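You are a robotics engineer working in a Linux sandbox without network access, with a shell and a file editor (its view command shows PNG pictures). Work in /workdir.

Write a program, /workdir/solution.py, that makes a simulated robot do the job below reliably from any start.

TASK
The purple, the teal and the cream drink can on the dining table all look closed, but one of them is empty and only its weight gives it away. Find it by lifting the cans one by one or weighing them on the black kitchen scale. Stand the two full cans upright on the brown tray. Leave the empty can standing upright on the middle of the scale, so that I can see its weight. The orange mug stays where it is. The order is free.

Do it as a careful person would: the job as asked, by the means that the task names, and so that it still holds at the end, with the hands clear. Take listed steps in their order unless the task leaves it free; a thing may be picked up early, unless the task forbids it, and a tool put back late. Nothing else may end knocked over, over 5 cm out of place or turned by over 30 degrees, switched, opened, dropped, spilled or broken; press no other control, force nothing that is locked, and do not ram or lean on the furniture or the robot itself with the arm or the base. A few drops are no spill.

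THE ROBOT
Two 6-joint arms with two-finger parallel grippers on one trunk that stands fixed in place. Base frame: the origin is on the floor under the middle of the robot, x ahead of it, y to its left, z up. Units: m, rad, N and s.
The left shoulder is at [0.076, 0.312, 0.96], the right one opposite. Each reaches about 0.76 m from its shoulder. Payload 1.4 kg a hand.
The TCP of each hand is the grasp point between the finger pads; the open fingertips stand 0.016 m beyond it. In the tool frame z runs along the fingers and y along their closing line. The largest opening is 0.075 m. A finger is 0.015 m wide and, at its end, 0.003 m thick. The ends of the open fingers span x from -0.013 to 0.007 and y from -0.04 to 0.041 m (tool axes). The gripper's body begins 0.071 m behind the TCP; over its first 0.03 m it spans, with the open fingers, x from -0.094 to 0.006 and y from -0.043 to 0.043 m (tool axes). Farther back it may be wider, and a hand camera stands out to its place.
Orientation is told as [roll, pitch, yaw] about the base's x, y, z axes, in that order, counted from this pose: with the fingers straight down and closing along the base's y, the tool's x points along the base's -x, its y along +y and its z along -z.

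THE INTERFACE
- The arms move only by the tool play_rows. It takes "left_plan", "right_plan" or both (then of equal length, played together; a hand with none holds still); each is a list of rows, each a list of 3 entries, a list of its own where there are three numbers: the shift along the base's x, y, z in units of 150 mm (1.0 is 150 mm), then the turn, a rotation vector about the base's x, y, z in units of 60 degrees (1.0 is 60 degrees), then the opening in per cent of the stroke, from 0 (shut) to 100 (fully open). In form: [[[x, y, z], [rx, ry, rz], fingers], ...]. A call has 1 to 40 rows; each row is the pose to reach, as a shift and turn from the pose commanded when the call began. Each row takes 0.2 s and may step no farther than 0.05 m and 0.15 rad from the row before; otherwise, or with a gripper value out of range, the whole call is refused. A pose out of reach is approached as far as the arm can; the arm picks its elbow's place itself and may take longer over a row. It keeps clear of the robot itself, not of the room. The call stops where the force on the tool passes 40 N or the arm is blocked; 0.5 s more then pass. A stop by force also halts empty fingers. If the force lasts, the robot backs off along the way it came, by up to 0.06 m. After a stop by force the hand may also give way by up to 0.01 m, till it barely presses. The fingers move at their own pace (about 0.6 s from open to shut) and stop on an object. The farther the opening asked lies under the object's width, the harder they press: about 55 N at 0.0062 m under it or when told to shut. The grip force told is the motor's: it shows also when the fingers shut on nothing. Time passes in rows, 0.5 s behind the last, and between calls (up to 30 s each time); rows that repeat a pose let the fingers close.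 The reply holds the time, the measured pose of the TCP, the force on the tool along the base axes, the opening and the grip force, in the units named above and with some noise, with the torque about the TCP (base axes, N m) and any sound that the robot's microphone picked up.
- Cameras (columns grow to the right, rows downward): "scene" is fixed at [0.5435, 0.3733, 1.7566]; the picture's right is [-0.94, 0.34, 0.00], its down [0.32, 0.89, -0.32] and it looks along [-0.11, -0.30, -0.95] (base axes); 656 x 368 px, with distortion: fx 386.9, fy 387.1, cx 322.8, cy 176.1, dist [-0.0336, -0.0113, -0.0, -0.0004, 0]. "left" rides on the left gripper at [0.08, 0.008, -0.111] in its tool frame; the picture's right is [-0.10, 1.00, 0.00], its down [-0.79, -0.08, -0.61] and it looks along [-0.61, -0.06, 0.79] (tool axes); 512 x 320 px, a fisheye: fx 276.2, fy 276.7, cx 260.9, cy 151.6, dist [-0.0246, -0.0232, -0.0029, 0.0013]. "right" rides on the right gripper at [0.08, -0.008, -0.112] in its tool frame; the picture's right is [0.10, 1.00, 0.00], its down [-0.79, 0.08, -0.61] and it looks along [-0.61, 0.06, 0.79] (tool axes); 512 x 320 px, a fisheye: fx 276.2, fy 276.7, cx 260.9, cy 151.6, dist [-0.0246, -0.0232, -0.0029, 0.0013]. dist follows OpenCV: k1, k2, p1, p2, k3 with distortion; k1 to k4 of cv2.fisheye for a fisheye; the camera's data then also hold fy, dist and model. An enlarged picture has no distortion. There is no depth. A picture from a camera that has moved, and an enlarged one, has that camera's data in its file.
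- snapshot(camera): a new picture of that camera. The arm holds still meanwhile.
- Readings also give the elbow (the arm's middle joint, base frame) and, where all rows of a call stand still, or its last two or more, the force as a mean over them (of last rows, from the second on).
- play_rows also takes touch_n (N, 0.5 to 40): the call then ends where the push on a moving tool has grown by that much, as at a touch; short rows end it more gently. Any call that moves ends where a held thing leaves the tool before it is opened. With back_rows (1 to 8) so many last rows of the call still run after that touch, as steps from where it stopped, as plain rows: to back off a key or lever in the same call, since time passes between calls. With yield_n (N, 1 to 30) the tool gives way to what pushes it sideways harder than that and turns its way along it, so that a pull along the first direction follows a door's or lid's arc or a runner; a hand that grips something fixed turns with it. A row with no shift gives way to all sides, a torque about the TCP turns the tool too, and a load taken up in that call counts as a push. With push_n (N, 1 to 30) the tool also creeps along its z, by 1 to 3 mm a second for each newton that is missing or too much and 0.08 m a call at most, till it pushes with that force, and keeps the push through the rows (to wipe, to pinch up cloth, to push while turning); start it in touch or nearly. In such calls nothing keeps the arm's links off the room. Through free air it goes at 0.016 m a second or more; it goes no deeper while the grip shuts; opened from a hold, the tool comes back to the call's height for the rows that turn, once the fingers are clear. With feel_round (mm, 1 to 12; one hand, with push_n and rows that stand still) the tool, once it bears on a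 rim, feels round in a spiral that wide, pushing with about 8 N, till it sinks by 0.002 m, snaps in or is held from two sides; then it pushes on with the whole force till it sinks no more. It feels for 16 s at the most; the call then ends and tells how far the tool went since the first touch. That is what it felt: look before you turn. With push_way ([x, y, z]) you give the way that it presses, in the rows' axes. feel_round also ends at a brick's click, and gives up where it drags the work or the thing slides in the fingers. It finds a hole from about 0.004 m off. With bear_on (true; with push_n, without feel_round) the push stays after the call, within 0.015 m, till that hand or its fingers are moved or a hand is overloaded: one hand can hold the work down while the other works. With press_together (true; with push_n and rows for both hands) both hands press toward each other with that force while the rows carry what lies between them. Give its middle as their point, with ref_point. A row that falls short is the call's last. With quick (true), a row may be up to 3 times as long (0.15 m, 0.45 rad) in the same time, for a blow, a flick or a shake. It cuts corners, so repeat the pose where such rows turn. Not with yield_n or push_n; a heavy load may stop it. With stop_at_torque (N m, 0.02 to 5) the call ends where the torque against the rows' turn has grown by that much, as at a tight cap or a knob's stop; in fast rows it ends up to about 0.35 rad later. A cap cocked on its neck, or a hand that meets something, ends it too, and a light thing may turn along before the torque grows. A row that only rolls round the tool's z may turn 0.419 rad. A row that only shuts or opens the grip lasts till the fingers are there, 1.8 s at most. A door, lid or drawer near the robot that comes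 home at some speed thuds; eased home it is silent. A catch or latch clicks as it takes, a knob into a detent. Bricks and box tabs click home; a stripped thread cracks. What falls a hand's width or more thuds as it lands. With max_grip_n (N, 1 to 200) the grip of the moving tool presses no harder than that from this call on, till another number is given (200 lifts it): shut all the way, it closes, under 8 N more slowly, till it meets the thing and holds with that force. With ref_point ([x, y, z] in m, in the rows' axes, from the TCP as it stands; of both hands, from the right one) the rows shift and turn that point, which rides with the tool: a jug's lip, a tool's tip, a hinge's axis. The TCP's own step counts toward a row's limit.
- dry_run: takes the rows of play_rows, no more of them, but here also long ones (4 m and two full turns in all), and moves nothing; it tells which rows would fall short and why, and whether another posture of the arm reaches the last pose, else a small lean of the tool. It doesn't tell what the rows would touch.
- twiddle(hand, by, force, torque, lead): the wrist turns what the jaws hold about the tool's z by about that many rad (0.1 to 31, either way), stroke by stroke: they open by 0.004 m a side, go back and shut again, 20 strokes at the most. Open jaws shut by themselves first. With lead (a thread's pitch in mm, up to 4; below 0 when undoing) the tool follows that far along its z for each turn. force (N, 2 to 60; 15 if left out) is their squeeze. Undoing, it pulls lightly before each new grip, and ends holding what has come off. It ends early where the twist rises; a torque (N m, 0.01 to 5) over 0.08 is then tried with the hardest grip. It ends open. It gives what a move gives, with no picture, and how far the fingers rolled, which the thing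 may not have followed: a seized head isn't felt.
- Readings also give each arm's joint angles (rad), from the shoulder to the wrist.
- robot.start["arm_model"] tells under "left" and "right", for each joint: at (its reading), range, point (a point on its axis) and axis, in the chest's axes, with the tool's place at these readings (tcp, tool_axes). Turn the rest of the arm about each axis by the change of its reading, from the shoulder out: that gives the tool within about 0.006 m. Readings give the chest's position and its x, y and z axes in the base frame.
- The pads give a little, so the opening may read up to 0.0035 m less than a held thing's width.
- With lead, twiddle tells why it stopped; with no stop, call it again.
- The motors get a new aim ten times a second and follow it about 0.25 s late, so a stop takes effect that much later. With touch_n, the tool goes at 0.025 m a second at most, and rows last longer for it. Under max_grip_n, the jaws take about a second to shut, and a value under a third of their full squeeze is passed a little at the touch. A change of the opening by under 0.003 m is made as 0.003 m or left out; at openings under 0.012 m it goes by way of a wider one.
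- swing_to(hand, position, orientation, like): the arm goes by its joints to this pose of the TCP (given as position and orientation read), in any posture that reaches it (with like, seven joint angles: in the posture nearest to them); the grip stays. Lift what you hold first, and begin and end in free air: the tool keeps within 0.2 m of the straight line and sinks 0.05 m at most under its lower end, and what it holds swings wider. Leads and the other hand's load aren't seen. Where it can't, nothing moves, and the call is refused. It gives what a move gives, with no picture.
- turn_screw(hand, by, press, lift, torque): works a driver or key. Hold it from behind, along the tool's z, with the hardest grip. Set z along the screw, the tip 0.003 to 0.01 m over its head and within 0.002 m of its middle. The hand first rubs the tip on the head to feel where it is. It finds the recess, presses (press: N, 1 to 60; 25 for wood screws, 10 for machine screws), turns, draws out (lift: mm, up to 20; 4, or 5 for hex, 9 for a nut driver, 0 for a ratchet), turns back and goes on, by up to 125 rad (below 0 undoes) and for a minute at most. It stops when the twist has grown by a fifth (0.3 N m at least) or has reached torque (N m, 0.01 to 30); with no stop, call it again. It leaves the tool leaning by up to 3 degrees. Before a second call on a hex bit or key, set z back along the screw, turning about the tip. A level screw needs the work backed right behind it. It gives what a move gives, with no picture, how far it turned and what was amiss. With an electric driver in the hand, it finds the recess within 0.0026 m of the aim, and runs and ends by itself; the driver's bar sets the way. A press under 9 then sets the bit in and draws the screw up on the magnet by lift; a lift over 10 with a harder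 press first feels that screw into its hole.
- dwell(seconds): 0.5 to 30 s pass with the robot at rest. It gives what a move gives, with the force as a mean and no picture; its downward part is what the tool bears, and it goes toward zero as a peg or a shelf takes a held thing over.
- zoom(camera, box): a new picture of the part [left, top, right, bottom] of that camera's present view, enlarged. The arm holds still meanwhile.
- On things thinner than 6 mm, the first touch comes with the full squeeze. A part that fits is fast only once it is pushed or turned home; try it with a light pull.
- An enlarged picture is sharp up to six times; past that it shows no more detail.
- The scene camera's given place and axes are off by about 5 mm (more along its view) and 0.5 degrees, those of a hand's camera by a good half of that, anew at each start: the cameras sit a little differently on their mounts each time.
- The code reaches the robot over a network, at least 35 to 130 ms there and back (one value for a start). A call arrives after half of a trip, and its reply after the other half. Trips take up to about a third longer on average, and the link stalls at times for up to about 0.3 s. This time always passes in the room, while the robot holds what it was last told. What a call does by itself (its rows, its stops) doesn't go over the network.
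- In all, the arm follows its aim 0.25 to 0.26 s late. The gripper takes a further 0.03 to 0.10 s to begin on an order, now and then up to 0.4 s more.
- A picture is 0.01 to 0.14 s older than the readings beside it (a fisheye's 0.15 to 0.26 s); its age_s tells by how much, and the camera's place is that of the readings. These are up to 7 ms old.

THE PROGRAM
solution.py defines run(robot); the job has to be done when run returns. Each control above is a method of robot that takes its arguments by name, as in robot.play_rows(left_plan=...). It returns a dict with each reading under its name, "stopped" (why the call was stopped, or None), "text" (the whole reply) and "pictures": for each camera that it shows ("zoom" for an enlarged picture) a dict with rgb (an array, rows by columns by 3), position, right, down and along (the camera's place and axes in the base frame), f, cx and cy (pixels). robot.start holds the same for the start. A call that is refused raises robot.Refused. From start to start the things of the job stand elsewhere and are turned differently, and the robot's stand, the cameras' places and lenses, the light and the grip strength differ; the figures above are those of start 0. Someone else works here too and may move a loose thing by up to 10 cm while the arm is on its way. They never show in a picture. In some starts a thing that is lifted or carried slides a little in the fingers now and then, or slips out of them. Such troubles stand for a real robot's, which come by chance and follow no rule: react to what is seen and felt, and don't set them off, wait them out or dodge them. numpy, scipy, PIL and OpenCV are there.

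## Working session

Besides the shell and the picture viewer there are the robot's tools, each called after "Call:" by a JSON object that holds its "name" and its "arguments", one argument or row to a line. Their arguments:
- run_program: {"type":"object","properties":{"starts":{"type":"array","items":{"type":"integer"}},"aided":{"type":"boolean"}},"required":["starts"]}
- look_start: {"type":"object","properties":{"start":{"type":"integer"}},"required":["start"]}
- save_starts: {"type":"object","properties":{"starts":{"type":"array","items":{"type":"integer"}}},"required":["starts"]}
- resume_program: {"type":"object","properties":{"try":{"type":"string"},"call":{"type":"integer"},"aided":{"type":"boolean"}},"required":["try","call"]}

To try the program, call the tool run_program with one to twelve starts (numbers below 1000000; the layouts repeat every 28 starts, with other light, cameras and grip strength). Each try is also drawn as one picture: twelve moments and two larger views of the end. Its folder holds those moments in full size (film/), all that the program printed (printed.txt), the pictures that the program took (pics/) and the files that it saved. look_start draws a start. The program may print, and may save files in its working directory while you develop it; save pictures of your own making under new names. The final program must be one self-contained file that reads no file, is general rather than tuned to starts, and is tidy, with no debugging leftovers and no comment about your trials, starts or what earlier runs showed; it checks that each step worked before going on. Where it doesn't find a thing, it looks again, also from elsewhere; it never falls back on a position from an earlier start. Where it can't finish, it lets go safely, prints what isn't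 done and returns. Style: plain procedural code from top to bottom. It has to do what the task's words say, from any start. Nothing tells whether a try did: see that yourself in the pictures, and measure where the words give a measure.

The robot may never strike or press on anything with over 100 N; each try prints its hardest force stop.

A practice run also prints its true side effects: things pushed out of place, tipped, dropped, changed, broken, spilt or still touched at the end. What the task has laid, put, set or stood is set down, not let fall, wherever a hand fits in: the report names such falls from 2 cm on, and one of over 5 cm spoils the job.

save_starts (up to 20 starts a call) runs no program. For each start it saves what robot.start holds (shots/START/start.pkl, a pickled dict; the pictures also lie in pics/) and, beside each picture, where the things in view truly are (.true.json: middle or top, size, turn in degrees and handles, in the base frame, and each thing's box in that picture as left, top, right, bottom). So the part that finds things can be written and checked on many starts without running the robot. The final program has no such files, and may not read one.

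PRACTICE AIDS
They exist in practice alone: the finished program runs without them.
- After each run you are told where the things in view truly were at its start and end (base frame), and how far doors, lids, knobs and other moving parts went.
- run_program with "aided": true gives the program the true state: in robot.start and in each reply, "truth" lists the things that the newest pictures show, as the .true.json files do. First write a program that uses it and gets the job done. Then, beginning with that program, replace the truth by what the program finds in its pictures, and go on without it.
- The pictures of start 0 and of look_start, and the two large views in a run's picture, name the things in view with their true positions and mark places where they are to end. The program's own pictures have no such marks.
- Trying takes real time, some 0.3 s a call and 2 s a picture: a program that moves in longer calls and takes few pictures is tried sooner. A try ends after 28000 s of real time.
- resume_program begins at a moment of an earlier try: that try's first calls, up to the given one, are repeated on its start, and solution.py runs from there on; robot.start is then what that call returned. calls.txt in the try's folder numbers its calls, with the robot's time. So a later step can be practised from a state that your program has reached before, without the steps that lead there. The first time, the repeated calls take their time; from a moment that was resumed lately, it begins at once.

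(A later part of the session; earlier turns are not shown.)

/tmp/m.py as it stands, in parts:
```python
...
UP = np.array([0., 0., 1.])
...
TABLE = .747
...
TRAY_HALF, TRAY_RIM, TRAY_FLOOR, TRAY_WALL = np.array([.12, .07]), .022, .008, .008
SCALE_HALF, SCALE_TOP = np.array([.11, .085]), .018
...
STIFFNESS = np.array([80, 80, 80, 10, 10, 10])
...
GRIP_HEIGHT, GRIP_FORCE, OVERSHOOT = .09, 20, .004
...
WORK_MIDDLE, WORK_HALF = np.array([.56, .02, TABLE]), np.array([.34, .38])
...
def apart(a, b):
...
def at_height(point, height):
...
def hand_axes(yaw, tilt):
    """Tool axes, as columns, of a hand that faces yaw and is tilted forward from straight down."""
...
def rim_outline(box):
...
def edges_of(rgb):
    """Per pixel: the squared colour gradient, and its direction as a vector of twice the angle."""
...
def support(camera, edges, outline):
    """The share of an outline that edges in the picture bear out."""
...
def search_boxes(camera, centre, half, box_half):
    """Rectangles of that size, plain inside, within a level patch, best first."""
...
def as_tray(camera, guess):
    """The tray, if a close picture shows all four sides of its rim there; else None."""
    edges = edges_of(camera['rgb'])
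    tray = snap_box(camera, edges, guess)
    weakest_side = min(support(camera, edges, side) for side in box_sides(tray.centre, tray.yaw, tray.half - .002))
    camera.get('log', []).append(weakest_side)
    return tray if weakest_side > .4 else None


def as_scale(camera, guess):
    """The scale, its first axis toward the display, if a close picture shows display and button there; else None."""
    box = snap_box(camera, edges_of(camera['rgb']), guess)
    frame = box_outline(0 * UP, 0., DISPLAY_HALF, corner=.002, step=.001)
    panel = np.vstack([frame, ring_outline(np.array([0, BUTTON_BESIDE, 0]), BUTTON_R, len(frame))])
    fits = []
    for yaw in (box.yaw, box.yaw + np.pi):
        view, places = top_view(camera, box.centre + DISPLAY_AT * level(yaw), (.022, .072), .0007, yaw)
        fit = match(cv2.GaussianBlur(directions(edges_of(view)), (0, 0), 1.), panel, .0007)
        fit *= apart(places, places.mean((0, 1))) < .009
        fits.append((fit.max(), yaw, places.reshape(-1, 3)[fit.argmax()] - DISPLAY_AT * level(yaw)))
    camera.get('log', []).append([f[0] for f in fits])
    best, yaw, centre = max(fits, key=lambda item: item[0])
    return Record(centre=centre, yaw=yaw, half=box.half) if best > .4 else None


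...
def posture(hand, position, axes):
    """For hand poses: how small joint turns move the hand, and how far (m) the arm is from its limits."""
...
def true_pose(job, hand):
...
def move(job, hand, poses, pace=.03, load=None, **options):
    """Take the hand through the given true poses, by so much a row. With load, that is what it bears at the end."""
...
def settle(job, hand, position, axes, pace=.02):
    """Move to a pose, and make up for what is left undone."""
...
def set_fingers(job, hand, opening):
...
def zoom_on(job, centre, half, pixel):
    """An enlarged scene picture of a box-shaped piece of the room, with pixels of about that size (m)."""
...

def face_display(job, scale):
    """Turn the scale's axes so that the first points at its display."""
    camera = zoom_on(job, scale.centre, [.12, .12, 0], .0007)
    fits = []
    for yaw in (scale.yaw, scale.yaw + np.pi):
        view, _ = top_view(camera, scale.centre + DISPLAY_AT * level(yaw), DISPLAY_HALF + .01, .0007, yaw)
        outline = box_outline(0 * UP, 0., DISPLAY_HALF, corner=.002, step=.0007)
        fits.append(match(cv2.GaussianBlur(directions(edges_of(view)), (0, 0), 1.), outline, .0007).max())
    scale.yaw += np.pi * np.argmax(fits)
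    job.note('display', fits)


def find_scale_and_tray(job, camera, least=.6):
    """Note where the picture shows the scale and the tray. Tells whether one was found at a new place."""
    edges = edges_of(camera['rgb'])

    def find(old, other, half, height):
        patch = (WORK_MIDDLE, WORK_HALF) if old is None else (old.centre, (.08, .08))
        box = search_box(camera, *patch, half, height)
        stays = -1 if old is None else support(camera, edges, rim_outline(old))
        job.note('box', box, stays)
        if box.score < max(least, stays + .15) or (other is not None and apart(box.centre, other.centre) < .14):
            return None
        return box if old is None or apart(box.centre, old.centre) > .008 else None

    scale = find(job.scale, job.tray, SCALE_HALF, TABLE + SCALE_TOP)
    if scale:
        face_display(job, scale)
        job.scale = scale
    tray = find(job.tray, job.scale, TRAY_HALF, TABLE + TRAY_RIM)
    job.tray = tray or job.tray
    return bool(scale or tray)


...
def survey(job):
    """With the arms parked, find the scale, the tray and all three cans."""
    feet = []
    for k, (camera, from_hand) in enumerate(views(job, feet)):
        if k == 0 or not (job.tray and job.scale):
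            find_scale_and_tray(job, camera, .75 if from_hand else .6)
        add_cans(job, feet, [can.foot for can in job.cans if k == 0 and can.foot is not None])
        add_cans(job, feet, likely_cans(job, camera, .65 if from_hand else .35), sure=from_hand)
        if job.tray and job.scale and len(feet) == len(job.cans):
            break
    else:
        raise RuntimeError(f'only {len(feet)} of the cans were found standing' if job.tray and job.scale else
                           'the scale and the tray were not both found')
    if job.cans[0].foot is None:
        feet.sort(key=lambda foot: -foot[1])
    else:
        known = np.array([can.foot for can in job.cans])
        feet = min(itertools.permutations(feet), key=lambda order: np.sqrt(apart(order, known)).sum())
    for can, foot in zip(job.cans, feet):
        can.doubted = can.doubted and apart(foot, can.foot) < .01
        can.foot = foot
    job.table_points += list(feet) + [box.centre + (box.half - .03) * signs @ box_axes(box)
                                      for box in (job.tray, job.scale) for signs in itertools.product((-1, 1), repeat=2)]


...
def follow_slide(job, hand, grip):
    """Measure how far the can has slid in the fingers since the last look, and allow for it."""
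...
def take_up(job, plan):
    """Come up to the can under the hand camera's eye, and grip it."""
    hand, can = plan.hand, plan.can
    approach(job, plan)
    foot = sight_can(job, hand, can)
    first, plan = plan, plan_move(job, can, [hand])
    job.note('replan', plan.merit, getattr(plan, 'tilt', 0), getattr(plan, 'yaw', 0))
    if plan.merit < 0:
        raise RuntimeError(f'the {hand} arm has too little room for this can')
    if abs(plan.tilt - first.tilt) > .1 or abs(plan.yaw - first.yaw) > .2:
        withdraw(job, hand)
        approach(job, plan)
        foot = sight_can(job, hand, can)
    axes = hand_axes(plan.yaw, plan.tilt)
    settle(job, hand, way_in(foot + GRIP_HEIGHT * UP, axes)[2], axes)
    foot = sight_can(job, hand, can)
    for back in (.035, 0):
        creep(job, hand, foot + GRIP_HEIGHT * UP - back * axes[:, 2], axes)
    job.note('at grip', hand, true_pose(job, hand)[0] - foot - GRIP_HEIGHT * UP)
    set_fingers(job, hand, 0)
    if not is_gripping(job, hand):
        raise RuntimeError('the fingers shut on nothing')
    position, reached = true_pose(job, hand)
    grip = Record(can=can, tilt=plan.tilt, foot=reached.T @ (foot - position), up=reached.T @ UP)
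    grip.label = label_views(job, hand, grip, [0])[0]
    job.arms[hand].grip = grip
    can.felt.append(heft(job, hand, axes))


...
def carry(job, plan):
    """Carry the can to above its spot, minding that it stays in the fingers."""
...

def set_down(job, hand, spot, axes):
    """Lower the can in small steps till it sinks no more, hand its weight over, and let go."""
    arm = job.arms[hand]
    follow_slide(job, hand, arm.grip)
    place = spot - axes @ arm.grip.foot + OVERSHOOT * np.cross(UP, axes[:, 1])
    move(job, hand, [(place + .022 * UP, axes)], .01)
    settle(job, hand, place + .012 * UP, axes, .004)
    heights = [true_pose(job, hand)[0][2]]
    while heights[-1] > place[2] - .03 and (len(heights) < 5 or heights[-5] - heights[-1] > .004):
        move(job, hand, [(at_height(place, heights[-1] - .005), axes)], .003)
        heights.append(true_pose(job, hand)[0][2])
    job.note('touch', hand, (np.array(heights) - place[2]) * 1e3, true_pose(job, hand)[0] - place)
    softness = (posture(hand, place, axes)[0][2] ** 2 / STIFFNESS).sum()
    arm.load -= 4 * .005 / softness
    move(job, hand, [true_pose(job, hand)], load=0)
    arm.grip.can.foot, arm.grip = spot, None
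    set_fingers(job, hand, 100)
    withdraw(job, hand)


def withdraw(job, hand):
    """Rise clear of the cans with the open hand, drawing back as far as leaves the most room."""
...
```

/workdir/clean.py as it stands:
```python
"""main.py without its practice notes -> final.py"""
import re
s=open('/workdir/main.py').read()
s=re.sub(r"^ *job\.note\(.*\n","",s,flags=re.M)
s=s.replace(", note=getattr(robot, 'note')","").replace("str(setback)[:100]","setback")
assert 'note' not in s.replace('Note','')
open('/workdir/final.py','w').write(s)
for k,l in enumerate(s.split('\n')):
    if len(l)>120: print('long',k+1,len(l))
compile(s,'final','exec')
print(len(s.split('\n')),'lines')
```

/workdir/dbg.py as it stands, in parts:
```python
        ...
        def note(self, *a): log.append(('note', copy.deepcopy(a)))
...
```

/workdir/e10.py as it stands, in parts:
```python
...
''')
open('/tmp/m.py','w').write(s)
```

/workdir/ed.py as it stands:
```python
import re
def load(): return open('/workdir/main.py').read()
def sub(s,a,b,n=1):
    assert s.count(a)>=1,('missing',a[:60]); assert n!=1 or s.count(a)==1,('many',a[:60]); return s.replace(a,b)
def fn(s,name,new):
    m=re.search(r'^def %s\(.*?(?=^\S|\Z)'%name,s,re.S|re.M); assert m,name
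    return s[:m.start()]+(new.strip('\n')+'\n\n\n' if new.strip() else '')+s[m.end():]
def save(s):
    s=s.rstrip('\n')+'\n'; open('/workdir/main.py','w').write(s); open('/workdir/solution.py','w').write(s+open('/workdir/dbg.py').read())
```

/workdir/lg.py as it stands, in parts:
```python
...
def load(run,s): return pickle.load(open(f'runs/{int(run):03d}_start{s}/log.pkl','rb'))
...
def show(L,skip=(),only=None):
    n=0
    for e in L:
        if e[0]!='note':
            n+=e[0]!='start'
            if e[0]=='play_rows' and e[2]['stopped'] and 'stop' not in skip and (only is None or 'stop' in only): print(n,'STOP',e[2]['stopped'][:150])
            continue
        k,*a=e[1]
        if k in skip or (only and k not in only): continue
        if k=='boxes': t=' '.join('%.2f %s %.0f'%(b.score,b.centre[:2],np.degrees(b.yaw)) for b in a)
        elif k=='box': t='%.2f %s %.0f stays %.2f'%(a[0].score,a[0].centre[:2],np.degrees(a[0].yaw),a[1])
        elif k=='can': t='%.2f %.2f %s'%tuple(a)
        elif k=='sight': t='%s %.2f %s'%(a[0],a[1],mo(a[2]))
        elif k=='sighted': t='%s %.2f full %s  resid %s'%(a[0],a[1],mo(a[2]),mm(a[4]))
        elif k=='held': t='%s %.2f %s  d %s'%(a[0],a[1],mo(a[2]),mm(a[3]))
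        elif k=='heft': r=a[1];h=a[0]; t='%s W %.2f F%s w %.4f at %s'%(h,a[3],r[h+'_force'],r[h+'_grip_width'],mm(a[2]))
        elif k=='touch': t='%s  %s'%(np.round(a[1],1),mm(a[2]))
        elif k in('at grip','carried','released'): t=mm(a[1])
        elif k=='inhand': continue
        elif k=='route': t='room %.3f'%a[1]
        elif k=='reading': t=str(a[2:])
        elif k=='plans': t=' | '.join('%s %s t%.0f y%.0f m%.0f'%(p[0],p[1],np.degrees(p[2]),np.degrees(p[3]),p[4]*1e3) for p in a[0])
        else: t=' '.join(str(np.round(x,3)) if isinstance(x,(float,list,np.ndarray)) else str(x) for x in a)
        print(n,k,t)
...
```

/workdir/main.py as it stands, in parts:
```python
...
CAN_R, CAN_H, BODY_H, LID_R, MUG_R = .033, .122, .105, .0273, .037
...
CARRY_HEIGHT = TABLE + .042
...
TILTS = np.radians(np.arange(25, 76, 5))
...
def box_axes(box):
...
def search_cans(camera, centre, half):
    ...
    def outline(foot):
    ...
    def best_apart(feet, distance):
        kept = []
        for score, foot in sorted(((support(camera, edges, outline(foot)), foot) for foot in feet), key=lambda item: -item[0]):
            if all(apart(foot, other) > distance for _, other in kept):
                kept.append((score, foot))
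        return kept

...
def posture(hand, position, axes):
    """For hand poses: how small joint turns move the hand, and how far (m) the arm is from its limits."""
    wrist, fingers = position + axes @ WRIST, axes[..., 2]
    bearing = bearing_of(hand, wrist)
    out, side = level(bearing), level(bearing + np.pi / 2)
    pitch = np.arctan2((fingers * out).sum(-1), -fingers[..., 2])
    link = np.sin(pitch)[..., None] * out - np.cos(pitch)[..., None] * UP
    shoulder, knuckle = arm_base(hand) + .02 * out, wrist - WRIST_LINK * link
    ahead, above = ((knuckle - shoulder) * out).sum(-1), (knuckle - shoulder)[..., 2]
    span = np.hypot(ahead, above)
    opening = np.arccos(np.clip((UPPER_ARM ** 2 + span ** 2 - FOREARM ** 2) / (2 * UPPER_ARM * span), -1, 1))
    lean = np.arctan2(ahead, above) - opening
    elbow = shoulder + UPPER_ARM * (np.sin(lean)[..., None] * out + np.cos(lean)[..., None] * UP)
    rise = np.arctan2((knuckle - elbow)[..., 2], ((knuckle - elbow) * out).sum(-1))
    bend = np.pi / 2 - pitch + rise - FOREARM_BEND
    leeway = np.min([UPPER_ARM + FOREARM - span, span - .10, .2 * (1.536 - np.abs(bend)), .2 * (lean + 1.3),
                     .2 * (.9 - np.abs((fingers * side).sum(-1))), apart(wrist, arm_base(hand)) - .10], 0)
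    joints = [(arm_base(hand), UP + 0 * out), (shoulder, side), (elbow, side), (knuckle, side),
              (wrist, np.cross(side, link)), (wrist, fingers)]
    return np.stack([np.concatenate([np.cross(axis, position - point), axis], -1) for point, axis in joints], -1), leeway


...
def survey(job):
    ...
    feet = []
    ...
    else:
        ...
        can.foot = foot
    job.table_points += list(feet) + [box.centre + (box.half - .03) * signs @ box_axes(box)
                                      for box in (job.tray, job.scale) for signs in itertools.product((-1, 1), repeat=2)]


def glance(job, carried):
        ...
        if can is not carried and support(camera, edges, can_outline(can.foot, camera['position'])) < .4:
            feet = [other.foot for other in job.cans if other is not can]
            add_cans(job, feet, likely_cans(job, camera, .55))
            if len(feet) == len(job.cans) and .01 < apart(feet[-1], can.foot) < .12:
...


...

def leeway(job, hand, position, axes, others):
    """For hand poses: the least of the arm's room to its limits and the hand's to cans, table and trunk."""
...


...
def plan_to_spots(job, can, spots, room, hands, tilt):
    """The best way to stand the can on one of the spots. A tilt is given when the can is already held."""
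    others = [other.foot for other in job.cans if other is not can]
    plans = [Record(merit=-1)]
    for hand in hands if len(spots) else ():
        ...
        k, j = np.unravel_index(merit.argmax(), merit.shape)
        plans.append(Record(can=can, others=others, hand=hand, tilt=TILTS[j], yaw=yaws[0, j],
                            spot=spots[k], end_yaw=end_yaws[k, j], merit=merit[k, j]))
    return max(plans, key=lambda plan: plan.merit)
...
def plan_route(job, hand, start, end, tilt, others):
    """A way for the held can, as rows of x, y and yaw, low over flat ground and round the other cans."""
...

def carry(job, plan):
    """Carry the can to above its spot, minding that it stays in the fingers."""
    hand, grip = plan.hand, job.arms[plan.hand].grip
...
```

```bash
cd /workdir && cat > e11.py <<'E'
from ed import *
s=open('/tmp/m.py').read()
s=sub(s,"    camera.get('log', []).append(weakest_side)\n","")
s=sub(s,"    camera.get('log', []).append([f[0] for f in fits])\n","")
s=sub(s,"if best > .4 else None","if best > .33 else None")
s=fn(s,'face_display','')
s=fn(s,'find_scale_and_tray','''
def find_box(job, camera, is_close, old, half, height, confirm):
    """The scale or the tray, if the picture shows it for the first time or at a new place; else None."""
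    patch = (at_height(WORK_MIDDLE, height), WORK_HALF) if old is None else (old.centre, (.11, .11))
    stays = 0 if old is None else support(camera, edges_of(camera['rgb']), rim_outline(old))
    for guess in search_boxes(camera, *patch, half):
        job.note('box', guess, stays)
        if guess.score < stays + .15 or (old and apart(guess.centre, old.centre) < .01):
            break
        box = confirm(camera if is_close else zoom_on(job, guess.centre, [.13, .13, 0], .0008), guess)
        job.note('confirm', box)
        if box:
            return box
    return None


def find_scale_and_tray(job, camera, is_close=False):
    """Note where the picture shows the scale and the tray. Tells whether one was found at a new place."""
    scale = find_box(job, camera, is_close, job.scale, SCALE_HALF, TABLE + SCALE_TOP, as_scale)
    tray = find_box(job, camera, is_close, job.tray, TRAY_HALF, TABLE + TRAY_RIM, as_tray)
    job.scale, job.tray = scale or job.scale, tray or job.tray
    return bool(scale or tray)
''')
s=sub(s,"find_scale_and_tray(job, camera, .75 if from_hand else .6)","find_scale_and_tray(job, camera, from_hand)")
s=sub(s,"""    grip = Record(can=can, tilt=plan.tilt, foot=reached.T @ (foot - position), up=reached.T @ UP)
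""","""    grip = Record(can=can, tilt=plan.tilt, foot=reached.T @ (foot - position), up=reached.T @ UP,
                  way_back=Record(hand=hand, tilt=plan.tilt, others=plan.others, spot=foot, end_yaw=plan.yaw))
""")
s=fn(s,'set_down','''
def touch_down(job, hand, spot, axes):
    """Lower the can in small steps till it sinks no more, and hand its weight over. Tells whether it stands."""
    arm = job.arms[hand]
    follow_slide(job, hand, arm.grip)
    place = spot - axes @ arm.grip.foot + OVERSHOOT * np.cross(UP, axes[:, 1])
    move(job, hand, [(place + .022 * UP, axes)], .01)
    settle(job, hand, place + .012 * UP, axes, .004)
    heights = [true_pose(job, hand)[0][2]]
    while len(heights) < 5 or heights[-5] - heights[-1] > .004:
        if heights[-1] < place[2] - .025:
            return False
        move(job, hand, [(at_height(place, heights[-1] - .005), axes)], .003)
        heights.append(true_pose(job, hand)[0][2])
    job.note('touch', hand, (np.array(heights) - place[2]) * 1e3, true_pose(job, hand)[0] - place)
    softness = (posture(hand, place, axes)[0][2] ** 2 / STIFFNESS).sum()
    arm.load -= 4 * .005 / softness
    move(job, hand, [true_pose(job, hand)], load=0)
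    arm.grip.can.foot = spot
    return True


def set_down(job, hand, spot, axes):
    """Stand the can on the spot or, if nothing bears it there, back where it came from. Only then let go."""
    back = job.arms[hand].grip.way_back
    if not touch_down(job, hand, spot, axes):
        carry(job, back)
        if not touch_down(job, hand, back.spot, hand_axes(back.end_yaw, back.tilt)):
            raise RuntimeError('nothing was felt under the can')
    job.arms[hand].grip = None
    set_fingers(job, hand, 100)
    withdraw(job, hand)
''')
save(s)
s=open('lg.py').read()
if 'confirm' not in s:
    s=s.replace("        elif k=='can':","        elif k=='confirm': t='None' if a[0] is None else '%s %.0f'%(a[0].centre[:2],np.degrees(a[0].yaw))\n        elif k=='can':"); open('lg.py','w').write(s)
E
python e11.py && python clean.py && python - <<'E'
import glob,sys
sys.path.insert(0,'/workdir')
from lg import *
m=[]
for d in glob.glob('/workdir/runs/01[0-4]_*/log.pkl'):
    for e in pickle.load(open(d,'rb')):
        if e[0]=='note' and e[1][0]=='touch': m.append((e[1][2][-1],d[14:30]))
m.sort(); print(len(m),m[:6],m[-3:])
E
```

```text
long 264 127
long 391 121
long 629 121
long 908 124
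1072 lines
96 [(np.float64(-31.8662444109189), '014_start93/log.'), (np.float64(-8.569202348576832), '010_start10/log.'), (np.float64(-7.889254995386508), '014_start68/log.'), (np.float64(-7.348511371501054), '014_start57/log.'), (np.float64(-7.1752387636587756), '014_start89/log.'), (np.float64(-6.791428740107075), '014_start78/log.')] [(np.float64(7.948050939268536), '012_start9/log.p'), (np.float64(8.726154616387927), '012_start9/log.p'), (np.float64(9.398777775434187), '014_start57/log.')]
```

```bash
cd /workdir && cat > e12.py <<'E'
from ed import *
s=load()
s=sub(s,"""def leeway(job, hand, position, axes, others):""",'''def other_feet(job, can):
    return [other.foot for other in job.cans if other is not can]


def leeway(job, hand, position, axes, others):''')
s=s.replace("[other.foot for other in job.cans if other is not can]\n    plans","other_feet(job, can)\n    plans")
s=s.replace("others = [other.foot for other in job.cans if other is not can]\n    spots","others = other_feet(job, can)\n    spots")
s=sub(s,"feet = [other.foot for other in job.cans if other is not can]","feet = other_feet(job, can)")
s=sub(s,"""        plans.append(Record(can=can, others=others, hand=hand, tilt=TILTS[j], yaw=yaws[0, j],
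                            spot=spots[k], end_yaw=end_yaws[k, j], merit=merit[k, j]))""",
"""        plans.append(Record(can=can, hand=hand, tilt=TILTS[j], yaw=yaws[0, j], spot=spots[k], end_yaw=end_yaws[k, j],
                            merit=merit[k, j]))""")
s=sub(s,"""    grip = Record(can=can, tilt=plan.tilt, foot=reached.T @ (foot - position), up=reached.T @ UP,
                  way_back=Record(hand=hand, tilt=plan.tilt, others=plan.others, spot=foot, end_yaw=plan.yaw))
""","""    grip = Record(can=can, origin=foot, yaw=plan.yaw, tilt=plan.tilt,
                  foot=reached.T @ (foot - position), up=reached.T @ UP)
""")
s=fn(s,'carry','''
def carry(job, hand, spot, yaw):
    """Carry the can to above the spot, minding that it stays in the fingers."""
    grip = job.arms[hand].grip
    position, axes = true_pose(job, hand)
    start = np.r_[(position + axes @ grip.foot)[:2], np.arctan2(-axes[0, 1], axes[1, 1])]
    route, room = plan_route(job, hand, start, np.r_[spot[:2], yaw], grip.tilt, other_feet(job, grip.can))
    job.note('route', route, room)
    height = CARRY_HEIGHT if room > .003 else TABLE + CAN_H + .07
    for k, stretch in enumerate((route[:1], route[1:6], route[6:11], route[11:])):
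        if k > 0:
            follow_slide(job, hand, grip)
        frames = hand_axes(stretch[:, 2], grip.tilt)
        places = [at_height(place, height) for place in stretch] - frames @ grip.foot
        move(job, hand, list(zip(places, frames)), .015)
        grip.can.foot = at_height(stretch[-1], TABLE)
        job.note('carried', hand, true_pose(job, hand)[0] + true_pose(job, hand)[1] @ grip.foot - at_height(stretch[-1], height))
''')
s=fn(s,'set_down','''
def set_down(job, hand, spot, axes):
    """Stand the can on the spot or, if nothing bears it there, back where it came from. Only then let go."""
    grip = job.arms[hand].grip
    if not touch_down(job, hand, spot, axes):
        carry(job, hand, grip.origin, grip.yaw)
        if not touch_down(job, hand, grip.origin, hand_axes(grip.yaw, grip.tilt)):
            raise RuntimeError('nothing was felt under the can')
    job.arms[hand].grip = None
    set_fingers(job, hand, 100)
    withdraw(job, hand)
''')
s=sub(s,"        carry(job, plan)\n","        carry(job, hand, plan.spot, plan.end_yaw)\n")
s=sub(s,"""        for score, foot in sorted(((support(camera, edges, outline(foot)), foot) for foot in feet), key=lambda item: -item[0]):
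""","""        rated = [(support(camera, edges, outline(foot)), foot) for foot in feet]
        for score, foot in sorted(rated, key=lambda item: -item[0]):
""")
s=sub(s,"""    return np.stack([np.concatenate([np.cross(axis, position - point), axis], -1) for point, axis in joints], -1), leeway
""","""    effects = [np.concatenate([np.cross(axis, position - point), axis], -1) for point, axis in joints]
    return np.stack(effects, -1), leeway
""")
s=sub(s,"""    job.table_points += list(feet) + [box.centre + (box.half - .03) * signs @ box_axes(box)
                                      for box in (job.tray, job.scale) for signs in itertools.product((-1, 1), repeat=2)]
""","""    job.table_points += feet
    for box, signs in itertools.product((job.tray, job.scale), itertools.product((-1, 1), repeat=2)):
        job.table_points.append(box.centre + (box.half - .03) * signs @ box_axes(box))
""")
save(s)
E
python e12.py && python clean.py && grep -n "plan.others\|if other is not can" main.py; cat > dbg_void.py <<'E'


_find = find_scale_and_tray
def find_scale_and_tray(job, camera, is_close=False):
    if not getattr(job, 'fooled', 0):
        if job.tray is None:
            _find(job, camera, is_close)
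            job.tray = Record(centre=np.array([.212, -.046, .769]), yaw=np.pi / 2, half=TRAY_HALF)
        return False
    return _find(job, camera, is_close)
_set_down = set_down
def set_down(job, hand, spot, axes):
    _set_down(job, hand, spot, axes)
    if not getattr(job, 'fooled', 0):
        job.fooled = 1; job.tray = None; job.table_points = []
E
cat main.py dbg_void.py dbg.py > solution.py
```

```text
1080 lines
734:    return [other.foot for other in job.cans if other is not can]
```

Call:
{"name": "run_program", "arguments": {
  "starts": [93],
  "aided": true
}}

```text
start 93: the program ran to its end; ended at 303 s after 215 calls; force stops 0; side effects: none; picture: runs/019_start93/film.png
truly, at the start (base frame, m): drink can middle [0.33, 0.172, 0.808], turned -89.0 degrees; amenity tray middle [0.73, 0.136, 0.758], turned -174.0 degrees; drink can middle [0.431, -0.055, 0.808], turned -122.0 degrees; empty can middle [0.326, 0.057, 0.808], turned 14.0 degrees; kitchen scale pan top [0.58, -0.131, 0.765], turned 180.0 degrees; kitchen scale tare button middle [0.525, -0.027, 0.766], slid to -0.0 (shut 0.0, open 0.002); kitchen scale middle [0.58, -0.113, 0.756], turned 180.0 degrees
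truly, at the end (base frame, m): drink can middle [0.737, 0.154, 0.813], turned -55.0 degrees; amenity tray middle [0.73, 0.136, 0.758], turned -174.0 degrees; drink can middle [0.669, 0.118, 0.813], turned -66.0 degrees; empty can middle [0.579, -0.126, 0.826], turned -22.0 degrees
truly, parts that move: kitchen scale tare button slides from 0 (shut) to 2 (open) mm: -0 at the start, -0 to -0 on the way, -0 at the end
Setback: the can is not where it was seen
Done: the full cans stand on the tray and the empty one on the scale.
```

```bash
cd /workdir && python lg.py 19 93 box confirm spot touch plans setback heft reading; python plc.py 19; python -c "
from ed import *
save(load())"
```

```text
5 box 0.94 [ 0.582 -0.108] 90 stays 0.00
6 confirm [ 0.582 -0.108] 90
6 box 0.74 [ 0.212 -0.046] 90 stays 0.00
7 confirm None
7 box 0.74 [ 0.212 -0.07 ] 90 stays 0.00
8 confirm None
8 box 0.72 [0.736 0.144] 6 stays 0.00
9 confirm [0.736 0.142] 5
12 plans left 0.755 t50 y-54 m17 | left 0.755 t40 y-61 m19 | right 0.755 t50 y34 m18
25 heft left W 3.85 F[-0.6, -1.3, -5.6] w 0.0657 at   -7    2   16
26 heft left W 4.04 F[-0.7, -0.9, -6.0] w 0.0657 at    0   -0   36
27 spot [0.222 0.009 0.755] 0.017 [4.041]
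62 touch [10.8  7.   1.4  0.6  0.3  0.3  0.1]     4   -3    0
69 box 0.94 [ 0.582 -0.106] 90 stays 0.97
69 box 0.75 [ 0.212 -0.046] 90 stays 0.00
70 confirm None
70 box 0.74 [ 0.212 -0.07 ] 90 stays 0.00
71 confirm None
71 box 0.72 [0.736 0.144] 6 stays 0.00
72 confirm [0.736 0.142] 5
75 plans left 0.755 t60 y-54 m10 | right 0.765 t45 y53 m31 | left 0.755 t65 y-3 m11
81 setback the can is not where it was seen
86 box 0.94 [ 0.582 -0.106] 90 stays 0.97
86 box 0.73 [0.736 0.144] 6 stays 0.80
90 plans left 0.755 t65 y-40 m12 | right 0.765 t45 y54 m31 | left 0.755 t65 y-3 m11
103 heft left W 3.60 F[1.1, -0.1, -5.3] w 0.0652 at   -5    2   13
104 heft left W 3.54 F[-0.4, 0.2, -5.1] w 0.0652 at   -1    0   35
105 box 0.94 [ 0.582 -0.106] 90 stays 0.97
105 box 0.72 [0.736 0.144] 6 stays 0.80
105 spot [0.745 0.153 0.755] 0.014 [4.041 3.537]
113 box 0.94 [ 0.582 -0.106] 90 stays 0.97
113 box 0.53 [0.736 0.142] 6 stays 0.61
120 touch [15.4 15.8 15.5 15.7 15.1]     1   -0   15
127 box 0.94 [ 0.582 -0.106] 90 stays 0.97
127 box 0.70 [0.732 0.142] 6 stays 0.77
130 plans right 0.765 t45 y54 m31 | left 0.755 t55 y-13 m12
142 heft right W 0.24 F[-0.5, -0.7, -2.1] w 0.0622 at    4    6   29
143 heft right W -0.24 F[0.3, 0.2, -2.9] w 0.0622 at   -0   -0   36
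144 box 0.94 [ 0.582 -0.106] 90 stays 0.97
144 box 0.70 [0.732 0.142] 6 stays 0.78
144 spot [ 0.582 -0.126  0.765] 0.032 [-0.235]
152 box 0.63 [ 0.582 -0.106] 90 stays 0.65
152 box 0.69 [0.732 0.142] 6 stays 0.77
162 touch [ 8.7  5.1  3.1  0.  -0.5 -0.7 -0.9]     3    2   -1
169 box 0.94 [ 0.582 -0.106] 90 stays 0.97
169 box 0.70 [0.732 0.142] 6 stays 0.77
173 reading [np.float32(0.65792304), np.int64(3)]
173 plans left 0.755 t60 y-43 m12
185 heft left W 3.42 F[4.0, -3.8, -6.1] w 0.0651 at   -7    5    6
186 heft left W 3.61 F[0.8, -1.0, -6.2] w 0.0651 at   -1    0   35
187 box 0.94 [ 0.582 -0.106] 90 stays 0.97
187 box 0.69 [0.732 0.142] 6 stays 0.77
187 spot [0.672 0.126 0.755] 0.012 [3.607]
195 box 0.95 [ 0.582 -0.106] 90 stays 0.97
195 box 0.55 [0.732 0.14 ] 6 stays 0.62
204 touch [11.7  6.6 -0.1 -0.9 -0.9 -1.1 -1.3]     3   -1   -1
211 box 0.95 [ 0.582 -0.106] 90 stays 0.97
211 box 0.61 [0.736 0.142] 6 stays 0.79
215 reading [np.float32(0.6553691), np.int64(3)]
93 bias    3    8 | l err 107   56 rel   0 wd   0 | l err  -4   10 rel   0 wd   0 | r err   0    8 rel   0 wd   0 | l err   1    0 rel   0 wd   0
```

```bash
cd /workdir && python lg.py 19 93 slide carried sighted "at grip" | sed -n 12,32p; python calls.py 19 93 102 122 t | cut -c1-170
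```

```text
36 slide 0.0 0.84678435
38 carried    1    0    0
47 carried    2   -3    2
48 slide 0.0 0.9288899
49 carried   -2    3   -3
50 slide 0.0 0.91061056
51 carried    1   -3    3
52 slide 0.005 0.70524144
53 carried    3    4   -1
54 slide 0.0 0.6619345
56 carried   -0    0   -1
96 sighted left 0.65 full   -8    1   -4 / -2.9  -4.1   0.1  resid    4   -1   -1
97 carried    0   -1    1
98 sighted left 0.67 full   -1   -4    2 /  0.3   1.2   0.1  resid    1    3   -0
100 at grip   -1   -0   -1
106 carried    0   -0    2
107 slide 0.0 0.9224752
108 carried   -1    3   -4
109 slide 0.0 0.6918553
110 carried    2    2    3
111 slide 0.0 0.8183137
102 snapshot t=-1.0 left w 0.0000 0.0000 [0.397 0.173 0.808] [ 0.431 -0.055  0.808] [0.326 0.057 0.808]
103 play_rows t=144.0 left 5 rows to    8   -2   35 f0 -> [0.4   0.176 0.834] F[1.1, -0.1, -5.3] w0.0652 gf20  [0.391 0.175 0.82 ] [ 0.431 -0.055  0.808] [0.326 0.057 0.8
104 play_rows t=145.4 left 4 rows to    6   -2   24 f0 -> [0.406 0.175 0.855] F[-0.4, 0.2, -5.1] w0.0652 gf21  [0.397 0.173 0.841] [ 0.431 -0.055  0.808] [0.326 0.057 0.8
105 snapshot t=-1.0 scene w 0.0000 0.0000 [0.397 0.173 0.841] [ 0.431 -0.055  0.808] [0.326 0.057 0.808]
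106 play_rows t=147.3 left 1 rows to   -0    0    7 f0 -> [0.405 0.174 0.864] F[1.7, -0.1, -7.2] w0.0652 gf20  [0.397 0.173 0.85 ] [ 0.431 -0.055  0.808] [0.326 0.057 0.8
107 snapshot t=-1.0 left w 0.0000 0.0000 [0.397 0.173 0.85 ] [ 0.431 -0.055  0.808] [0.326 0.057 0.808]
108 play_rows t=150.1 left 10 rows to   80  -52   -8 f0 -> [0.483 0.125 0.852] F[-4.8, 2.3, -1.3] w0.0652 gf20  [0.474 0.124 0.841] [ 0.431 -0.055  0.808] [0.326 0.057 0.
109 snapshot t=-1.0 left w 0.0000 0.0000 [0.474 0.124 0.841] [ 0.431 -0.055  0.808] [0.326 0.057 0.808]
110 play_rows t=153.0 left 10 rows to  104  -14    6 f0 -> [0.586 0.108 0.855] F[-4.6, 1.4, -3.2] w0.0652 gf21  [0.577 0.105 0.844] [ 0.431 -0.055  0.808] [0.326 0.057 0.
111 snapshot t=-1.0 left w 0.0000 0.0000 [0.577 0.105 0.844] [ 0.431 -0.055  0.808] [0.326 0.057 0.808]
112 play_rows t=156.2 left 12 rows to  165   49    1 f0 -> [0.752 0.152 0.842] F[-7.8, 1.4, -3.1] w0.0652 gf20  [0.75  0.148 0.851] [ 0.431 -0.055  0.808] [0.326 0.057 0.
113 snapshot t=-1.0 scene w 0.0000 0.0000 [0.75  0.148 0.851] [ 0.431 -0.055  0.808] [0.326 0.057 0.808]
114 snapshot t=-1.0 left w 0.0000 0.0000 [0.741 0.15  0.834] [ 0.431 -0.055  0.808] [0.326 0.057 0.808]
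115 play_rows t=158.1 left 2 rows to   -4    1   -2 f0 -> [0.747 0.156 0.828] F[10.1, -2.6, -5.2] w0.0652 gf20  [0.735 0.154 0.816] [ 0.431 -0.055  0.808] [0.326 0.057 0.
116 play_rows t=159.3 left 2 rows to   -3   -2  -20 f0 -> [0.746 0.155 0.825] F[-7.3, 1.3, -0.2] w0.0652 gf20  [0.734 0.154 0.813] [ 0.431 -0.055  0.808] [0.326 0.057 0.8
117 play_rows t=160.3 left 2 rows to    3   -1   -1 f0 -> [0.749 0.153 0.825] F[-7.8, 2.4, -1.4] w0.0652 gf21  [0.736 0.153 0.814] [ 0.431 -0.055  0.808] [0.326 0.057 0.8
118 play_rows t=161.4 left 2 rows to   -3    2  -10 f0 -> [0.748 0.155 0.825] F[2.0, 0.0, -1.2] w0.0652 gf21  [0.737 0.153 0.813] [ 0.431 -0.055  0.808] [0.326 0.057 0.80
119 play_rows t=162.5 left 2 rows to    0   -1   -1 f0 -> [0.749 0.154 0.825] F[-6.2, 0.9, -0.9] w0.0652 gf20  [0.737 0.153 0.813] [ 0.431 -0.055  0.808] [0.326 0.057 0.8
120 play_rows t=163.5 left 2 rows to   -5    2  -11 f0 -> [0.749 0.154 0.825] F[-5.1, 0.4, 0.5] w0.0652 gf20  [0.737 0.153 0.813] [ 0.431 -0.055  0.808] [0.326 0.057 0.80
121 play_rows t=165.2 left 5 rows to  -10    2  -23 f0 -> [0.748 0.154 0.824] F[-6.1, 2.0, 3.0] w0.0652 gf21  [0.737 0.153 0.813] [ 0.431 -0.055  0.808] [0.326 0.057 0.80
122 play_rows t=166.8 left 4 rows to    0    0    0 f100 -> [0.748 0.154 0.824] F[-4.6, 2.2, 1.5] w0.0750 gf0  [0.737 0.154 0.813] [ 0.431 -0.055  0.808] [0.326 0.057 0.8
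```

Call:
{"name": "run_program", "arguments": {
  "starts": [64,1012,1047,1040,1025,1038,1037,1058],
  "aided": true
}}

```text
start 64: the program ran to its end; ended at 221 s after 159 calls; force stops 0; side effects: none; picture: runs/020_start64/film.png
truly, at the start (base frame, m): drink can middle [0.337, 0.153, 0.808], turned 161.0 degrees; amenity tray middle [0.547, 0.137, 0.758], turned 1.0 degrees; drink can middle [0.352, -0.206, 0.808], turned 106.0 degrees; empty can middle [0.407, -0.071, 0.808], turned -8.0 degrees; kitchen scale pan top [0.58, -0.181, 0.765], turned 180.0 degrees; kitchen scale tare button middle [0.525, -0.077, 0.766], slid to -0.0 (shut 0.0, open 0.002); kitchen scale middle [0.58, -0.163, 0.756], turned 180.0 degrees
truly, at the end (base frame, m): drink can middle [0.59, 0.138, 0.813], turned -178.0 degrees; amenity tray middle [0.547, 0.137, 0.758], turned 1.0 degrees; drink can middle [0.497, 0.135, 0.813], turned 148.0 degrees; empty can middle [0.573, -0.183, 0.826], turned 27.0 degrees; kitchen scale pan top [0.58, -0.181, 0.765], turned 180.0 degrees
truly, parts that move: kitchen scale tare button slides from 0 (shut) to 2 (open) mm: -0 at the start, -0 to -0 on the way, -0 at the end
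Setback: the can is not where it was seen
Done: the full cans stand on the tray and the empty one on the scale.

start 1012: the program ran to its end; ended at 222 s after 156 calls; force stops 0; side effects: none; picture: runs/020_start1012/film.png
truly, at the start (base frame, m): drink can middle [0.312, 0.199, 0.808], turned -51.0 degrees; amenity tray middle [0.649, 0.163, 0.758], turned 170.0 degrees; drink can middle [0.32, -0.05, 0.808], turned -89.0 degrees; empty can middle [0.415, 0.027, 0.808], turned -66.0 degrees; kitchen scale pan top [0.58, -0.081, 0.765], turned 180.0 degrees; kitchen scale tare button middle [0.525, 0.023, 0.766], slid to -0.0 (shut 0.0, open 0.002); kitchen scale middle [0.58, -0.063, 0.756], turned 180.0 degrees
truly, at the end (base frame, m): drink can middle [0.686, 0.168, 0.813], turned -1.0 degrees; amenity tray middle [0.649, 0.163, 0.758], turned 170.0 degrees; drink can middle [0.597, 0.168, 0.813], turned -60.0 degrees; empty can middle [0.581, -0.077, 0.826], turned -35.0 degrees; kitchen scale pan top [0.58, -0.081, 0.765], turned 180.0 degrees
truly, parts that move: kitchen scale tare button slides from 0 (shut) to 2 (open) mm: -0 at the start, -0 to -0 on the way, -0 at the end
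Setback: the can is not where it was seen
Done: the full cans stand on the tray and the empty one on the scale.

start 1047: the program ran to its end; ended at 202 s after 140 calls; force stops 0; side effects: none; picture: runs/020_start1047/film.png
truly, at the start (base frame, m): drink can middle [0.33, 0.115, 0.808], turned -107.0 degrees; amenity tray middle [0.65, 0.165, 0.758], turned -164.0 degrees; drink can middle [0.306, -0.124, 0.808], turned -111.0 degrees; empty can middle [0.403, -0.095, 0.808], turned 180.0 degrees; kitchen scale pan top [0.58, -0.131, 0.765], turned 180.0 degrees; kitchen scale tare button middle [0.525, -0.027, 0.766], slid to -0.0 (shut 0.0, open 0.002); kitchen scale middle [0.58, -0.113, 0.756], turned 180.0 degrees
truly, at the end (base frame, m): drink can middle [0.688, 0.183, 0.813], turned -65.0 degrees; amenity tray middle [0.65, 0.165, 0.758], turned -164.0 degrees; drink can middle [0.595, 0.148, 0.813], turned -57.0 degrees; empty can middle [0.581, -0.131, 0.826], turned 148.0 degrees; kitchen scale pan top [0.58, -0.131, 0.765], turned 180.0 degrees
truly, parts that move: kitchen scale tare button slides from 0 (shut) to 2 (open) mm: -0 at the start, -0 to -0 on the way, -0 at the end
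Done: the full cans stand on the tray and the empty one on the scale.

start 1040: the program ran to its end; ended at 187 s after 137 calls; force stops 0; side effects: none; picture: runs/020_start1040/film.png
truly, at the start (base frame, m): drink can middle [0.312, 0.199, 0.808], turned -51.0 degrees; amenity tray middle [0.649, 0.163, 0.758], turned 170.0 degrees; drink can middle [0.32, -0.05, 0.808], turned -89.0 degrees; empty can middle [0.415, 0.027, 0.808], turned -66.0 degrees; kitchen scale pan top [0.58, -0.081, 0.765], turned 180.0 degrees; kitchen scale tare button middle [0.525, 0.023, 0.766], slid to -0.0 (shut 0.0, open 0.002); kitchen scale middle [0.58, -0.063, 0.756], turned 180.0 degrees
truly, at the end (base frame, m): drink can middle [0.692, 0.156, 0.813], turned -4.0 degrees; amenity tray middle [0.649, 0.163, 0.758], turned 170.0 degrees; drink can middle [0.598, 0.166, 0.813], turned -39.0 degrees; empty can middle [0.576, -0.079, 0.826], turned -36.0 degrees; kitchen scale pan top [0.58, -0.081, 0.765], turned 180.0 degrees
truly, parts that move: kitchen scale tare button slides from 0 (shut) to 2 (open) mm: -0 at the start, -0 to -0 on the way, -0 at the end
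Done: the full cans stand on the tray and the empty one on the scale.

start 1025: the program ran to its end; ended at 187 s after 143 calls; force stops 0; side effects: none; picture: runs/020_start1025/film.png
truly, at the start (base frame, m): drink can middle [0.349, 0.185, 0.808], turned -149.0 degrees; amenity tray middle [0.608, 0.202, 0.758], turned 32.0 degrees; drink can middle [0.338, -0.04, 0.808], turned -76.0 degrees; empty can middle [0.433, 0.022, 0.808], turned 80.0 degrees; kitchen scale pan top [0.58, -0.081, 0.765], turned 180.0 degrees; kitchen scale tare button middle [0.525, 0.023, 0.766], slid to -0.0 (shut 0.0, open 0.002); kitchen scale middle [0.58, -0.063, 0.756], turned 180.0 degrees
truly, at the end (base frame, m): drink can middle [0.645, 0.225, 0.813], turned -106.0 degrees; amenity tray middle [0.608, 0.202, 0.758], turned 32.0 degrees; drink can middle [0.568, 0.167, 0.813], turned -19.0 degrees; empty can middle [0.578, -0.086, 0.826], turned 131.0 degrees; kitchen scale pan top [0.58, -0.081, 0.765], turned 180.0 degrees
truly, parts that move: kitchen scale tare button slides from 0 (shut) to 2 (open) mm: -0 at the start, -0 to -0 on the way, -0 at the end
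Done: the full cans stand on the tray and the empty one on the scale.

start 1038: the program ran to its end; ended at 218 s after 147 calls; force stops 0; side effects: none; picture: runs/020_start1038/film.png
truly, at the start (base frame, m): drink can middle [0.438, 0.14, 0.808], turned -50.0 degrees; amenity tray middle [0.685, 0.1, 0.758], turned 16.0 degrees; drink can middle [0.471, -0.103, 0.808], turned 12.0 degrees; empty can middle [0.422, 0.007, 0.808], turned 130.0 degrees; kitchen scale pan top [0.63, -0.181, 0.765], turned 180.0 degrees; kitchen scale tare button middle [0.575, -0.077, 0.766], slid to -0.0 (shut 0.0, open 0.002)
truly, at the end (base frame, m): drink can middle [0.725, 0.114, 0.813], turned -73.0 degrees; amenity tray middle [0.685, 0.1, 0.758], turned 16.0 degrees; drink can middle [0.634, 0.085, 0.813], turned 47.0 degrees; empty can middle [0.629, -0.169, 0.826], turned 132.0 degrees; kitchen scale pan top [0.63, -0.181, 0.765], turned 180.0 degrees
truly, parts that move: kitchen scale tare button slides from 0 (shut) to 2 (open) mm: -0 at the start, -0 to -0 on the way, -0 at the end
Done: the full cans stand on the tray and the empty one on the scale.

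start 1037: the program ran to its end; ended at 236 s after 161 calls; force stops 0; side effects: none; picture: runs/020_start1037/film.png
truly, at the start (base frame, m): drink can middle [0.367, 0.144, 0.808], turned 137.0 degrees; amenity tray middle [0.698, 0.111, 0.758], turned -176.0 degrees; drink can middle [0.36, -0.101, 0.808], turned -168.0 degrees; empty can middle [0.395, 0.021, 0.808], turned 94.0 degrees; kitchen scale pan top [0.63, -0.181, 0.765], turned 180.0 degrees; kitchen scale tare button middle [0.575, -0.077, 0.766], slid to -0.0 (shut 0.0, open 0.002); kitchen scale middle [0.63, -0.163, 0.756], turned 180.0 degrees
truly, at the end (base frame, m): drink can middle [0.73, 0.113, 0.813], turned -169.0 degrees; amenity tray middle [0.698, 0.111, 0.758], turned -176.0 degrees; drink can middle [0.643, 0.105, 0.813], turned -124.0 degrees; empty can middle [0.628, -0.183, 0.826], turned 73.0 degrees; kitchen scale pan top [0.63, -0.181, 0.765], turned 180.0 degrees
truly, parts that move: kitchen scale tare button slides from 0 (shut) to 2 (open) mm: -0 at the start, -0 to -0 on the way, -0 at the end
Setback: the can slipped out of the fingers
Done: the full cans stand on the tray and the empty one on the scale.

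start 1058: the program ran to its end; ended at 218 s after 152 calls; force stops 0; side effects: none; picture: runs/020_start1058/film.png
truly, at the start (base frame, m): drink can middle [0.347, 0.104, 0.808], turned 33.0 degrees; amenity tray middle [0.606, 0.166, 0.758], turned -26.0 degrees; drink can middle [0.324, -0.167, 0.808], turned 63.0 degrees; empty can middle [0.387, -0.011, 0.808], turned 147.0 degrees; kitchen scale pan top [0.58, -0.131, 0.765], turned 180.0 degrees; kitchen scale tare button middle [0.525, -0.027, 0.766], slid to -0.0 (shut 0.0, open 0.002); kitchen scale middle [0.58, -0.113, 0.756], turned 180.0 degrees
truly, at the end (base frame, m): drink can middle [0.649, 0.145, 0.813], turned 62.0 degrees; amenity tray middle [0.606, 0.166, 0.758], turned -26.0 degrees; drink can middle [0.563, 0.185, 0.813], turned 110.0 degrees; empty can middle [0.583, -0.13, 0.826], turned 124.0 degrees; kitchen scale pan top [0.58, -0.131, 0.765], turned 180.0 degrees
truly, parts that move: kitchen scale tare button slides from 0 (shut) to 2 (open) mm: -0 at the start, -0 to -0 on the way, -0 at the end
Setback: the can is not where it was seen
Done: the full cans stand on the tray and the empty one on the scale.
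```

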